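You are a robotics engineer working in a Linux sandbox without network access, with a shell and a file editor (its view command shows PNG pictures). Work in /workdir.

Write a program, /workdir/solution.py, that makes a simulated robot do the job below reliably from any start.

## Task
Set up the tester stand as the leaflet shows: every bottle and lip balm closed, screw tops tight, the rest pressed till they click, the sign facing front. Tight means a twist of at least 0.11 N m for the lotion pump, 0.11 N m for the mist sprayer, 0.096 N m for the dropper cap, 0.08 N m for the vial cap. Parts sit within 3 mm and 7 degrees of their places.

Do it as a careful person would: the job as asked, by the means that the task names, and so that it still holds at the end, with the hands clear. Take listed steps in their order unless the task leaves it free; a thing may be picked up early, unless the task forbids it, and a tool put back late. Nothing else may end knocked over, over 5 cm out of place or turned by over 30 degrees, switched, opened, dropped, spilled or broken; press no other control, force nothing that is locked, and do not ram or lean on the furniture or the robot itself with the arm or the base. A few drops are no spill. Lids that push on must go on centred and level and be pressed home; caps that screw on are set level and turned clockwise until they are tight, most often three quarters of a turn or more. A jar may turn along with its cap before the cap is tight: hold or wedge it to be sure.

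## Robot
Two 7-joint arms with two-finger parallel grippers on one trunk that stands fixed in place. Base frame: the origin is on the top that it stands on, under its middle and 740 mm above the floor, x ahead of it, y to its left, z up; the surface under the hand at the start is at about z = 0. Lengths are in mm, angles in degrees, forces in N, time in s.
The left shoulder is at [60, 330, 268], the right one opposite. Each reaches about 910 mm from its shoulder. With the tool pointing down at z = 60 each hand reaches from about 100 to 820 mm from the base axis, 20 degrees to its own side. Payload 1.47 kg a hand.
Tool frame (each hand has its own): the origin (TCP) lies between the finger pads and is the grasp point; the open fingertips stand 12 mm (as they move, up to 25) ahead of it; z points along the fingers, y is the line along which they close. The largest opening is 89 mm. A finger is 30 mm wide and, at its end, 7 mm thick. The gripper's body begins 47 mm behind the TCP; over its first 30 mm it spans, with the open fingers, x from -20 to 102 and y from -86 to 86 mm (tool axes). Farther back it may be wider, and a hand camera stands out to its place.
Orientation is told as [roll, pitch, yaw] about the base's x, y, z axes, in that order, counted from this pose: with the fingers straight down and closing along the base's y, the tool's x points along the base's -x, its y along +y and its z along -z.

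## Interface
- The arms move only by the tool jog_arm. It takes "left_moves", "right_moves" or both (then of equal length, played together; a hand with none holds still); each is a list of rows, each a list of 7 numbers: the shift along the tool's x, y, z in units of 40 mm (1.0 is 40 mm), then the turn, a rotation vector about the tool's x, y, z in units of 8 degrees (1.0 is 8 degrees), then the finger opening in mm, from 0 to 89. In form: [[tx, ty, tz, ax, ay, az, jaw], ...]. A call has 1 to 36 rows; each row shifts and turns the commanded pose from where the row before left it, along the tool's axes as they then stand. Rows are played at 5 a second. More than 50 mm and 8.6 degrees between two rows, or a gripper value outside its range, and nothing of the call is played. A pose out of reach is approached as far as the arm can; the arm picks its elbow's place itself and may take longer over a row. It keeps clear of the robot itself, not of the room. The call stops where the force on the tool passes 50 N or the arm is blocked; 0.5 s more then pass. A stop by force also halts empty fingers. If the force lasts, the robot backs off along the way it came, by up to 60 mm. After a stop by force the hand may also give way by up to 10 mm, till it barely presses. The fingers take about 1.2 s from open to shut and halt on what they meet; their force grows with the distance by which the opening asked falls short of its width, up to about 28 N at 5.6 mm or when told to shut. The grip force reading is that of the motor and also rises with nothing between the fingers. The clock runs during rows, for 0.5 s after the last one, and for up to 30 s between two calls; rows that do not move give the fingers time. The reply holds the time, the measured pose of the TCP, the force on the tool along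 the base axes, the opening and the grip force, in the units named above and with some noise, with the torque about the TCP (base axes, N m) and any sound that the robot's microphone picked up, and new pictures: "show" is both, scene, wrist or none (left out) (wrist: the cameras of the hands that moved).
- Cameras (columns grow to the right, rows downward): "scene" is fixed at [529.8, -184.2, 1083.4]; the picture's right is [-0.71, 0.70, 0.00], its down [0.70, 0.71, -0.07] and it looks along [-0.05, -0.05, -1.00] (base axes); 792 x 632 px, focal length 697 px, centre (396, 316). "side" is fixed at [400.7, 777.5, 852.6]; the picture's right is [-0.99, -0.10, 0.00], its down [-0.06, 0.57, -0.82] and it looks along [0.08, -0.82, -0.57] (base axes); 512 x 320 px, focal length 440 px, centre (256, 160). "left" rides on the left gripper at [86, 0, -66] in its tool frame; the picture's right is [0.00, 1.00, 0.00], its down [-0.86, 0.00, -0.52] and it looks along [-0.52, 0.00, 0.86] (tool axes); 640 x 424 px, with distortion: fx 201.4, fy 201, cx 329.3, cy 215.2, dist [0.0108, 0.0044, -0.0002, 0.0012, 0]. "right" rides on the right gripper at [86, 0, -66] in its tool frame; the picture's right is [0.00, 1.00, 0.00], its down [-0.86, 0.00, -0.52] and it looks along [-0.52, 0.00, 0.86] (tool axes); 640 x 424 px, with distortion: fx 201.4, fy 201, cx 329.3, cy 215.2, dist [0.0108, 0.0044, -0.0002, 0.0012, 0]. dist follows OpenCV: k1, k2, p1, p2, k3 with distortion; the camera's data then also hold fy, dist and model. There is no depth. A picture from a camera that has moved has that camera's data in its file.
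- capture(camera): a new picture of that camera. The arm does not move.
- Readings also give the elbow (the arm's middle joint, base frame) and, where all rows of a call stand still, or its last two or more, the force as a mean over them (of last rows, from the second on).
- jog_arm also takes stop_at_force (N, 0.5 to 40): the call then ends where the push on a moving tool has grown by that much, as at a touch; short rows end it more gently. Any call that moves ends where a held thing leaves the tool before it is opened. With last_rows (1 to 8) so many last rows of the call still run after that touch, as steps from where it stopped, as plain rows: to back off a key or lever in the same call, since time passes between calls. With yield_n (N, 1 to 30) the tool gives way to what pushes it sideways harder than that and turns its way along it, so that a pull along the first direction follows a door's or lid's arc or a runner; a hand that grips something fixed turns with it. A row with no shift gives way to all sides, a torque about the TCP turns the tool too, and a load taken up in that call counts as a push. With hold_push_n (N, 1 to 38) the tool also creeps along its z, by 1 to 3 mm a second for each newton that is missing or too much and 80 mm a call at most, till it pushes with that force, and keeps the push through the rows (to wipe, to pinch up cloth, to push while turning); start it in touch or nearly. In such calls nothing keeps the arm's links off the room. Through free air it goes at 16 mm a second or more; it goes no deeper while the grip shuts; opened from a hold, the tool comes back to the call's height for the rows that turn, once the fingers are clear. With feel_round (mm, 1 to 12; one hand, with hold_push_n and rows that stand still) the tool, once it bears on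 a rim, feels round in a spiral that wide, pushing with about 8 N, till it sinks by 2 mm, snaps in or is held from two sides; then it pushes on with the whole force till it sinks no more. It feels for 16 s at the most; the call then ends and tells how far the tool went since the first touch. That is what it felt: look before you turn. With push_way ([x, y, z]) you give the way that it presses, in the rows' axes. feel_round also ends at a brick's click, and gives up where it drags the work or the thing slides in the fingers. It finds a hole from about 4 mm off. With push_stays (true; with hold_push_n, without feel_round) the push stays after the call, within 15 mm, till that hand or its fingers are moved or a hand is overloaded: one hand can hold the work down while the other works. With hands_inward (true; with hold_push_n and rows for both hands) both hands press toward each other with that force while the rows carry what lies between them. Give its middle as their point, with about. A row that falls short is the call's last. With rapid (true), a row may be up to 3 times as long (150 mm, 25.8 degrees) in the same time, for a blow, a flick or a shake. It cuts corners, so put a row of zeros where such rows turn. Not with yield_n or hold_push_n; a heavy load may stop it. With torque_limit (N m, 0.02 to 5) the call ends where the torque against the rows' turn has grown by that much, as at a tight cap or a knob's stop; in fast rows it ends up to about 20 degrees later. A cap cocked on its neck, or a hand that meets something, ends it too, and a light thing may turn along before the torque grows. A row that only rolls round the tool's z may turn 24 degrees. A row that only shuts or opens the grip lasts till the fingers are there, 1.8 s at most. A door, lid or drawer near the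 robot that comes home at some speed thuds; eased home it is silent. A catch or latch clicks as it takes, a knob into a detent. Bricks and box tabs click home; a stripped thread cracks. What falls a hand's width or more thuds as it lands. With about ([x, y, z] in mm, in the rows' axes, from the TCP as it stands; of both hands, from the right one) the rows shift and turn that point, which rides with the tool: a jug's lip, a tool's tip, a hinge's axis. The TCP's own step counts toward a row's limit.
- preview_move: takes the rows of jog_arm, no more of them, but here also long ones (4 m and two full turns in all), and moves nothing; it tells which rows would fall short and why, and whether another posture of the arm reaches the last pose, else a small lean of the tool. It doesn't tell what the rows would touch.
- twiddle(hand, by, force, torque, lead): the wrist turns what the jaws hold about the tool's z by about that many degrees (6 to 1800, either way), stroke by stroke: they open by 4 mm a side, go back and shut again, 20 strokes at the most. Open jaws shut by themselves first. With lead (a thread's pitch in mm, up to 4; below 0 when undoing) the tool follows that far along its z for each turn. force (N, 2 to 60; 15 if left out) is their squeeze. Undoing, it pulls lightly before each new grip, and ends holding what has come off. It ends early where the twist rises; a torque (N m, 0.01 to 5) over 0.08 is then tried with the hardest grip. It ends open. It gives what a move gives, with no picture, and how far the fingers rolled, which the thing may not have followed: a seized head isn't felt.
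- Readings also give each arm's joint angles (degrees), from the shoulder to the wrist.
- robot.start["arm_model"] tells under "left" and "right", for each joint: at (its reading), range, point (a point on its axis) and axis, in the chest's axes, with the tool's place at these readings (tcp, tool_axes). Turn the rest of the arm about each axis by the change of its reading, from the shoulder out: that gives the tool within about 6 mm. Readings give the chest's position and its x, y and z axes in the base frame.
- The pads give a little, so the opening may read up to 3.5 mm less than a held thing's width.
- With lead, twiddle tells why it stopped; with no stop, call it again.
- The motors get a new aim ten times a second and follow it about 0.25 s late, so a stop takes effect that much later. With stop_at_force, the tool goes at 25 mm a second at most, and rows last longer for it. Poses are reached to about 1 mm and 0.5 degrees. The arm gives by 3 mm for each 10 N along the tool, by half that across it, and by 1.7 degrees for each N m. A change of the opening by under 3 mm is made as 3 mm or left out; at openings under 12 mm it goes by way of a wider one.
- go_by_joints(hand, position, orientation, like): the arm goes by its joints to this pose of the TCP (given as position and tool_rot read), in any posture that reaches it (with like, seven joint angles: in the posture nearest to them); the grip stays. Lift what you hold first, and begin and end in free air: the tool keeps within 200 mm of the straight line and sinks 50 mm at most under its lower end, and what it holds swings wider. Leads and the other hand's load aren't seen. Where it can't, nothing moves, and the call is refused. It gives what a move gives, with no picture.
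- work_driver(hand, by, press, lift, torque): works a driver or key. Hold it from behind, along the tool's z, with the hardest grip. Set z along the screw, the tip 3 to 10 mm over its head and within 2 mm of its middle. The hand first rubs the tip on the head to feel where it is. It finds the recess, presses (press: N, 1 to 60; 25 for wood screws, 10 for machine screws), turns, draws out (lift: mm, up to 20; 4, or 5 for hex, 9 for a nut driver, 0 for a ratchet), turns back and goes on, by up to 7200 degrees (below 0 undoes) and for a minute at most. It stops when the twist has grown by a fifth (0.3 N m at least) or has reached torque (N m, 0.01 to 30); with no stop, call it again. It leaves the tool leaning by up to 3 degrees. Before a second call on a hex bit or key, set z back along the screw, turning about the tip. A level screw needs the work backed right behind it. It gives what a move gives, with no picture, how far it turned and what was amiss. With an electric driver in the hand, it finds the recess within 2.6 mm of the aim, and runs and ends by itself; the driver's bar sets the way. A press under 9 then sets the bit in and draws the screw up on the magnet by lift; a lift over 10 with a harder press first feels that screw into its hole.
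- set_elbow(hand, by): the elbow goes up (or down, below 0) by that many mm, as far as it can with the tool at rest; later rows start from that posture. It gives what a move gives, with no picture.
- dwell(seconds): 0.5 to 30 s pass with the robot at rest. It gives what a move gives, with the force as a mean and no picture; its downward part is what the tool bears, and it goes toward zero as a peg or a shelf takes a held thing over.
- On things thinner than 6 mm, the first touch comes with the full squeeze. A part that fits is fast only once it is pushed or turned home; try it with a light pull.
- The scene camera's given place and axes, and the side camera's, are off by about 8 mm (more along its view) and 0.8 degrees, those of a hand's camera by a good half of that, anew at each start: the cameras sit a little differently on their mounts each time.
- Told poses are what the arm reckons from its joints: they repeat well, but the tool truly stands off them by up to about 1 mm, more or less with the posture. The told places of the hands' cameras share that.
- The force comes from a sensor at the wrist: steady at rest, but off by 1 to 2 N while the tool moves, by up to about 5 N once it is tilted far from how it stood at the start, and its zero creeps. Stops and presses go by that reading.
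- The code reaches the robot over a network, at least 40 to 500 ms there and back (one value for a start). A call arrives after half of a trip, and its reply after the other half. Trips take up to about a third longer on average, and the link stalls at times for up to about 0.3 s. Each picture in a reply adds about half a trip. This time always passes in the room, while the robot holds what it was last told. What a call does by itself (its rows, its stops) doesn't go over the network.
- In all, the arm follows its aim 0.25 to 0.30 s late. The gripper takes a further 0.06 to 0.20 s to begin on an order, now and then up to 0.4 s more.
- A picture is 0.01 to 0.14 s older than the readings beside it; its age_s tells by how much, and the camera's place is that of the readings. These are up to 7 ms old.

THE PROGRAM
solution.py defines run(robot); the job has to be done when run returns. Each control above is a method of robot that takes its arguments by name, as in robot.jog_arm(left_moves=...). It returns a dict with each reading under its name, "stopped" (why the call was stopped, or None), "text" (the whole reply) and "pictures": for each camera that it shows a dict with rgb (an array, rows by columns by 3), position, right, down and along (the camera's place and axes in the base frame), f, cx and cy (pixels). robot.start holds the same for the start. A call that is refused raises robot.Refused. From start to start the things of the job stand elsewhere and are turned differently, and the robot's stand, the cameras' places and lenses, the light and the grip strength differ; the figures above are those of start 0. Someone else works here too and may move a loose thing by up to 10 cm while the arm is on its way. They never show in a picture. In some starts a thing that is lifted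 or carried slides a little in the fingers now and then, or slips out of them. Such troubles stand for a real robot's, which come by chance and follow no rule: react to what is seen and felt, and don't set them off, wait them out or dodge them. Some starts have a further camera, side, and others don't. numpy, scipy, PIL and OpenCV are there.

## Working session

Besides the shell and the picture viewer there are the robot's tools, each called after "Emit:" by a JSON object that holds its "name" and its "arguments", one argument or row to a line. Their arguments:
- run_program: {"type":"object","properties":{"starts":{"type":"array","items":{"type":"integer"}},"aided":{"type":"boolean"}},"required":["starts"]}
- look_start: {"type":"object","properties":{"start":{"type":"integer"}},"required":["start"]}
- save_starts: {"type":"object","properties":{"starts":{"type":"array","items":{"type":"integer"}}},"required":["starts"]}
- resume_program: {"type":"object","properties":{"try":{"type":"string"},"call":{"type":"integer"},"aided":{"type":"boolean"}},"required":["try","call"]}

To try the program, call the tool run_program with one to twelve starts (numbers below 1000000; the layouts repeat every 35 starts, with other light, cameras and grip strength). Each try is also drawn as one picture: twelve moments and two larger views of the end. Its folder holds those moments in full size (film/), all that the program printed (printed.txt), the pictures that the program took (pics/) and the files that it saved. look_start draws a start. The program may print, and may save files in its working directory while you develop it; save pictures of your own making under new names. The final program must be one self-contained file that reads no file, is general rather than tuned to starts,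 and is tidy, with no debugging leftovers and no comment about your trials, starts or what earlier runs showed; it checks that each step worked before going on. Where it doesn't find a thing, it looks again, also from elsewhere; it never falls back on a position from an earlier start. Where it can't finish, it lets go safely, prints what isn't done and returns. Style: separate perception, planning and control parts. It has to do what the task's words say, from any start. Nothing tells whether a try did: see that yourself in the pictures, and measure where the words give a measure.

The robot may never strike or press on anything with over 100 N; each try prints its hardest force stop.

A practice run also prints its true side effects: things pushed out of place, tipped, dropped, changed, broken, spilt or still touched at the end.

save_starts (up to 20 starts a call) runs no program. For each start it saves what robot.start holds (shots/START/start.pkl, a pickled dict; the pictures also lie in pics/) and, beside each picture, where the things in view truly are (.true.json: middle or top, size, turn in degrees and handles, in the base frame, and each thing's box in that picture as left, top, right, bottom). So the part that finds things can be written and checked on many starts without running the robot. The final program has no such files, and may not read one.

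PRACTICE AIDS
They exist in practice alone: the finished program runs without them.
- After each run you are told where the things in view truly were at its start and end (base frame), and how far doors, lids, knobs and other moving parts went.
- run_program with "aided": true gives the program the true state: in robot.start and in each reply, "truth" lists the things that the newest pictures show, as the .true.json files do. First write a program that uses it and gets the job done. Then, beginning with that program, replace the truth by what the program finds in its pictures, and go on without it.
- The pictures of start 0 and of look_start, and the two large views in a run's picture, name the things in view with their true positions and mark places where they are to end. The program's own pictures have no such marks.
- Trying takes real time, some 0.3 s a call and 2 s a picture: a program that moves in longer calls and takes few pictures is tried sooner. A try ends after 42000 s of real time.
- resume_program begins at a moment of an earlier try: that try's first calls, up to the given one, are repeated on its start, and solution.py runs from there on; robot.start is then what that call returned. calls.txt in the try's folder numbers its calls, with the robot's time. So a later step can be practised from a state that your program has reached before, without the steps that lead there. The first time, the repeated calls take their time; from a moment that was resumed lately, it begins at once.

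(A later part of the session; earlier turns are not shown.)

View /workdir/start0/pics/000_scene.png

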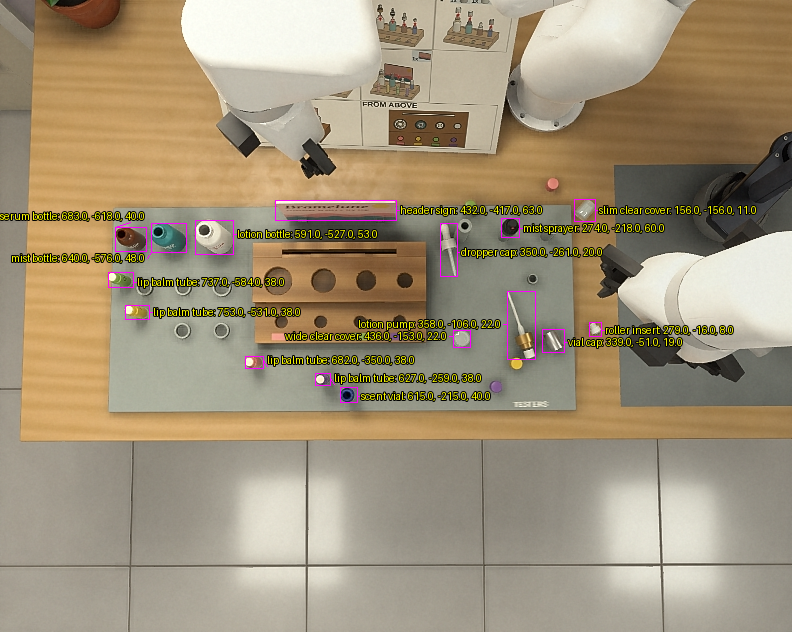

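```bash
cd /workdir/dev; sed -n 80,100p exp.py; ls /workdir/runs/015_start0 /workdir/runs/016_start0; grep -n "torque_limit" /workdir/runs/01[3-6]_start0/out.txt | cut -c1-260 | tail -22; cat /workdir/solution.py | head -40
```

```text
    def nudge(s,d,h=None,rest=3,**kw):
        h=h or s.R;return h.play([shifted(h.pose,np.array(d,float))],rest=rest,**kw)
/workdir/runs/015_start0:
calls.txt
film
film.png
out.txt
pics
pics.pkl
printed.txt
solution.py

/workdir/runs/016_start0:
calls.txt
film
film.png
out.txt
pics
pics.pkl
printed.txt
solution.py
/workdir/runs/013_start0/out.txt:10:#8 126s R jog6 {'torque_limit': 0.2, 'hold_push_n': 4} p[521.6,-361.1,134.5] r[0,-0,-180] F[-1.7,-0.1,4.4] M[0.020,0.140,0.030] w23.7 g28 
/workdir/runs/013_start0/out.txt:11:#9 128s R jog6 {'torque_limit': 0.2, 'hold_push_n': 4} p[521.9,-361.4,134.3] r[0,0,150] F[-1.6,0.2,4.7] M[0.000,0.160,0.010] w23.7 g28 
/workdir/runs/013_start0/out.txt:13:#11 130s R jog6 {'torque_limit': 0.2, 'hold_push_n': 4} p[521.3,-360.9,134.0] r[-0,0,120] F[-1.3,0.6,5.2] M[0.070,0.090,0.030] w23.7 g28 
/workdir/runs/013_start0/out.txt:14:#12 132s R jog6 {'torque_limit': 0.2, 'hold_push_n': 4} p[521.4,-362.0,133.7] r[-0,0,90] F[-1.0,-0.2,3.2] M[-0.040,0.110,0.000] w23.7 g28 
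/workdir/runs/013_start0/out.txt:16:#14 134s R jog6 {'torque_limit': 0.2, 'hold_push_n': 4} p[521.8,-362.1,133.5] r[-0,0,60] F[0.5,-0.5,4.3] M[0.000,0.050,0.010] w23.7 g28 
/workdir/runs/013_start0/out.txt:17:#15 135s R jog6 {'torque_limit': 0.2, 'hold_push_n': 4} p[521.1,-362.0,133.3] r[-0,0,30] F[0.9,-0.8,3.1] M[-0.090,0.030,0.020] w23.7 g27 
/workdir/runs/013_start0/out.txt:25:#23 145s R jog6 {'torque_limit': 0.2, 'hold_push_n': 4} p[521.7,-361.3,134.3] r[-0,0,180] F[-0.1,0.1,2.8] M[0.050,-0.020,0.010] w23.7 g27 
/workdir/runs/013_start0/out.txt:26:#24 147s R jog6 {'torque_limit': 0.2, 'hold_push_n': 4} p[521.6,-361.1,134.1] r[-0,0,150] F[-0.9,0.9,3.3] M[0.110,0.040,0.030] w23.7 g28 
/workdir/runs/013_start0/out.txt:28:#26 149s R jog6 {'torque_limit': 0.2, 'hold_push_n': 4} p[521.6,-361.0,133.9] r[-0,0,120] F[-0.5,1.2,3.9] M[0.040,0.010,0.020] w23.7 g28 
/workdir/runs/013_start0/out.txt:29:#27 150s R jog6 {'torque_limit': 0.2, 'hold_push_n': 4} p[522.1,-361.3,133.8] r[-0,-0,90] F[-0.7,0.3,3.6] M[-0.090,0.020,0.000] w23.7 g28 
/workdir/runs/013_start0/out.txt:31:#29 152s R jog6 {'torque_limit': 0.2, 'hold_push_n': 4} p[522.2,-361.0,133.5] r[-0,0,60] F[-1.7,0.3,5.9] M[-0.050,0.130,-0.020] w23.7 g28 
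/workdir/runs/013_start0/out.txt:32:#30 154s R jog6 {'torque_limit': 0.2, 'hold_push_n': 4} p[521.9,-361.0,133.3] r[-0,0,30] F[-0.1,-0.7,3.5] M[-0.120,0.020,0.010] w23.7 g28 
/workdir/runs/013_start0/out.txt:40:#38 164s R jog6 {'torque_limit': 0.2, 'hold_push_n': 15} p[522.9,-360.9,135.1] r[0,0,180] F[-3.5,-0.6,14.5] M[-0.090,0.080,0.010] w23.7 g27 
/workdir/runs/013_start0/out.txt:41:#39 166s R jog6 {'torque_limit': 0.2, 'hold_push_n': 15} p[522.7,-361.1,134.8] r[-0,0,150] F[-3.0,-0.2,14.4] M[-0.150,0.130,0.010] w23.7 g28 
/workdir/runs/013_start0/out.txt:43:#41 168s R jog6 {'torque_limit': 0.2, 'hold_push_n': 15} p[523.2,-361.0,134.0] r[0,0,120] F[-4.0,0.4,16.3] M[-0.130,0.170,0.030] w23.7 g28 
/workdir/runs/013_start0/out.txt:44:#42 169s R jog6 {'torque_limit': 0.2, 'hold_push_n': 15} p[523.1,-360.7,133.5] r[-0,0,90] F[-3.7,1.8,16.2] M[-0.070,0.170,0.020] w23.7 g28 
/workdir/runs/013_start0/out.txt:46:#44 171s R jog6 {'torque_limit': 0.2, 'hold_push_n': 15} p[523.1,-360.1,133.5] r[-0,-0,60] F[-2.9,1.2,15.1] M[-0.110,0.090,0.000] w23.7 g27 
/workdir/runs/013_start0/out.txt:47:#45 173s R jog6 {'torque_limit': 0.2, 'hold_push_n': 15} p[523.6,-360.5,133.1] r[-0,-0,30] F[-3.5,1.6,15.4] M[-0.070,0.130,0.030] w23.7 g27 
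/workdir/runs/016_start0/out.txt:26:#17 266s R jog6 {'torque_limit': 0.2} p[534.8,-348.3,131.5] r[9,-7,176] F[-0.5,0.1,-0.4] M[-0.020,-0.040,0.020] w23.7 g27 STOP3 the torque grew by the amount asked
import sys; sys.path.insert(0,'/workdir/dev')
from exp import *
def run(robot):
    x=Exp(robot);R,L=x.R,x.L
    x.go(L,np.array([-25,10,0,85,90,90,-10.]));print(L.pose)
    for q in ([10,45,0,50,0,85,0],[10,45,0,50,0,10,90],[10,30,0,75,0,40,-90]):
        x.go(R,np.array(q,float));print(R.joints,R.arm.balls(R.joints)[[1,6,9]]);x.robot.capture(camera='scene');L.picture();x.robot.capture(camera='side')
```

```bash
cd /workdir/runs; cat 016_start0/solution.py | head -50; sed -n 1,60p 016_start0/out.txt | cut -c1-200; sed -n 44,64p 013_start0/out.txt | cut -c1-200
```

```text
import sys; sys.path.insert(0,'/workdir/dev')
from exp import *
def run(robot):
    x=Exp(robot);R,L=x.R,x.L;resumed(x.w,list(KINDS)[:4]);x.w.parts['mist sprayer']=upright(S(-24,16.4,44))
    R.set_jaw(36);x.twist(-150,per=20)
    low=shifted(R.pose,UP*(131-R.position[2]));low[:2,3]=521.8,-361.0
    R.move(low,36,pace=25);R.move(low);R.set_jaw(0);L.picture()
    foot=low[:3,3]*[1,1,0]+UP*34;way=-ST[:3,1];ax=np.cross(UP,way)
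    def leaned(th,push):
        Q=Rotation.from_rotvec(ax*th,degrees=True).as_matrix();f2=foot-way*min(th/8.3,1)*1.2+UP*17*np.sin(np.radians(th))
        return shifted(make_pose(Q@low[:3,:3],f2+Q@(low[:3,3]-foot)),np.array([-.35,.05,-1])*push)
    aim=low
    def to(T,**kw):
        nonlocal aim
        R.play([R.pose@np.linalg.inv(aim)@p for p in between(aim,T,2)],rest=3,**kw);aim=T;print('   lateral',round(R.read('contact_force')@way,1))
    for th in (0,3,6,7,8,9,10,11,12):
        to(leaned(th,5))
        if R.read('contact_force')@way<-5.5:break
    L.picture();tot=0
    for i in range(5):
        x.twist(12,per=3,rest=2,torque_limit=.2);L.picture();print('   twist',round(R.read('moment')@R.pose[:3,2],3),'lateral',round(R.read('contact_force')@way,1))
        if R.stopped:break
    x.robot.dwell(seconds=1)
    T=R.pose;h=azimuth(T[:3,0]);R.move(make_pose(tool_axes(h,0.),low[:3,3]+UP*4));R.set_jaw(36);R.move(shifted(R.pose,UP*60),0);L.picture()
#1 244s R jog1  p[521.9,-361.1,191.1] r[0,-0,30] F[-0.3,0.4,-0.4] M[-0.060,-0.060,0.020] w35.9 g0 
#2 246s R jog8  p[522.1,-360.7,191.0] r[-0,0,-180] F[0.0,0.4,-0.5] M[-0.070,0.000,0.010] w35.9 g0 
#3 248s R jog3  p[521.6,-361.0,130.9] r[-0,0,180] F[-0.2,0.3,-0.3] M[-0.050,-0.040,0.000] w35.9 g0 
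#4 248s R jog1  p[521.6,-361.0,130.8] r[-0,0,-180] F[-0.3,0.2,-0.4] M[-0.030,-0.050,0.000] w35.9 g0 
#5 250s R jog1  p[521.6,-361.0,130.7] r[-0,0,-180] F[-0.4,0.1,-0.3] M[-0.010,-0.050,0.000] w23.7 g28 
#6 pic left
#7 252s R jog5  p[521.6,-361.2,130.7] r[-0,0,-180] F[-2.4,0.3,8.1] M[0.050,0.080,0.020] w23.7 g28 
   lateral -1.5
#8 253s R jog5  p[524.9,-357.2,131.1] r[2,-2,-180] F[-1.6,0.2,8.0] M[0.020,0.020,0.020] w23.7 g27 
   lateral -1.0
#9 255s R jog5  p[528.7,-354.4,131.5] r[4,-4,-180] F[-0.9,0.4,6.3] M[0.060,-0.010,0.020] w23.7 g28 
   lateral -0.4
#10 256s R jog5  p[529.5,-353.3,131.7] r[5,-4,-180] F[-1.8,-0.2,7.9] M[-0.020,0.050,0.010] w23.7 g28 
   lateral -1.4
#11 258s R jog5  p[530.1,-352.1,131.7] r[6,-5,180] F[-0.9,0.3,8.0] M[0.000,0.000,0.020] w23.7 g28 
   lateral -0.4
#12 260s R jog5  p[531.7,-351.0,131.7] r[6,-6,180] F[-1.6,0.0,7.7] M[-0.050,0.070,0.020] w23.7 g28 
   lateral -1.1
#13 261s R jog5  p[532.8,-350.4,131.8] r[7,-7,180] F[-1.2,-0.4,7.6] M[-0.040,0.040,0.020] w23.7 g28 
   lateral -1.1
#14 263s R jog5  p[534.0,-348.9,131.6] r[8,-7,180] F[-1.5,-0.7,8.1] M[-0.100,0.080,0.030] w23.7 g28 
   lateral -1.6
#15 264s R jog5  p[534.7,-348.3,131.6] r[9,-8,179] F[-1.8,-1.7,7.7] M[-0.090,0.000,0.010] w23.7 g28 
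   lateral -2.5
#16 pic left
#17 266s R jog6 {'torque_limit': 0.2} p[534.8,-348.3,131.5] r[9,-7,176] F[-0.5,0.1,-0.4] M[-0.020,-0.040,0.020] w23.7 g27 STOP3 the torque grew by the amount asked
#18 pic left
   twist -0.011 lateral -0.3
#19 268s R dwell {'seconds': 1} p[534.9,-348.2,131.5] r[9,-7,176] F[-0.4,0.1,-0.5] M[-0.030,0.000,0.010] w23.7 g28 
#20 269s R jog2  p[522.0,-360.9,134.8] r[-0,0,176] F[0.7,0.1,-1.4] M[-0.030,-0.020,0.000] w23.7 g28 
#21 270s R jog1  p[521.9,-361.4,135.0] r[-0,0,176] F[-0.2,0.3,-0.3] M[-0.050,-0.020,0.010] w35.6 g0 
#22 271s R jog2  p[522.0,-360.7,194.7] r[-0,0,176] F[0.0,0.1,-0.5] M[-0.020,0.000,-0.010] w0.0 g13 
#23 pic left
#42 169s R jog6 {'torque_limit': 0.2, 'hold_push_n': 15} p[523.1,-360.7,133.5] r[-0,0,90] F[-3.7,1.8,16.2] M[-0.070,0.170,0.020] w23.7 g28 
#43 pic left
#44 171s R jog6 {'torque_limit': 0.2, 'hold_push_n': 15} p[523.1,-360.1,133.5] r[-0,-0,60] F[-2.9,1.2,15.1] M[-0.110,0.090,0.000] w23.7 g27 
#45 173s R jog6 {'torque_limit': 0.2, 'hold_push_n': 15} p[523.6,-360.5,133.1] r[-0,-0,30] F[-3.5,1.6,15.4] M[-0.070,0.130,0.030] w23.7 g27 
#46 pic left
#47 175s R jog1  p[523.5,-361.0,133.1] r[0,-0,30] F[0.1,0.2,-0.3] M[-0.020,0.010,-0.010] w35.6 g0 
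#48 178s R jog10  p[521.0,-360.8,123.7] r[-0,-0,-150] F[-0.1,0.0,0.0] M[-0.030,-0.020,0.010] w35.6 g0 
#49 179s R jog2  p[520.0,-361.3,194.2] r[0,0,-150] F[-0.2,0.1,-0.2] M[-0.040,-0.030,0.000] w35.6 g0 
#50 pic left
```

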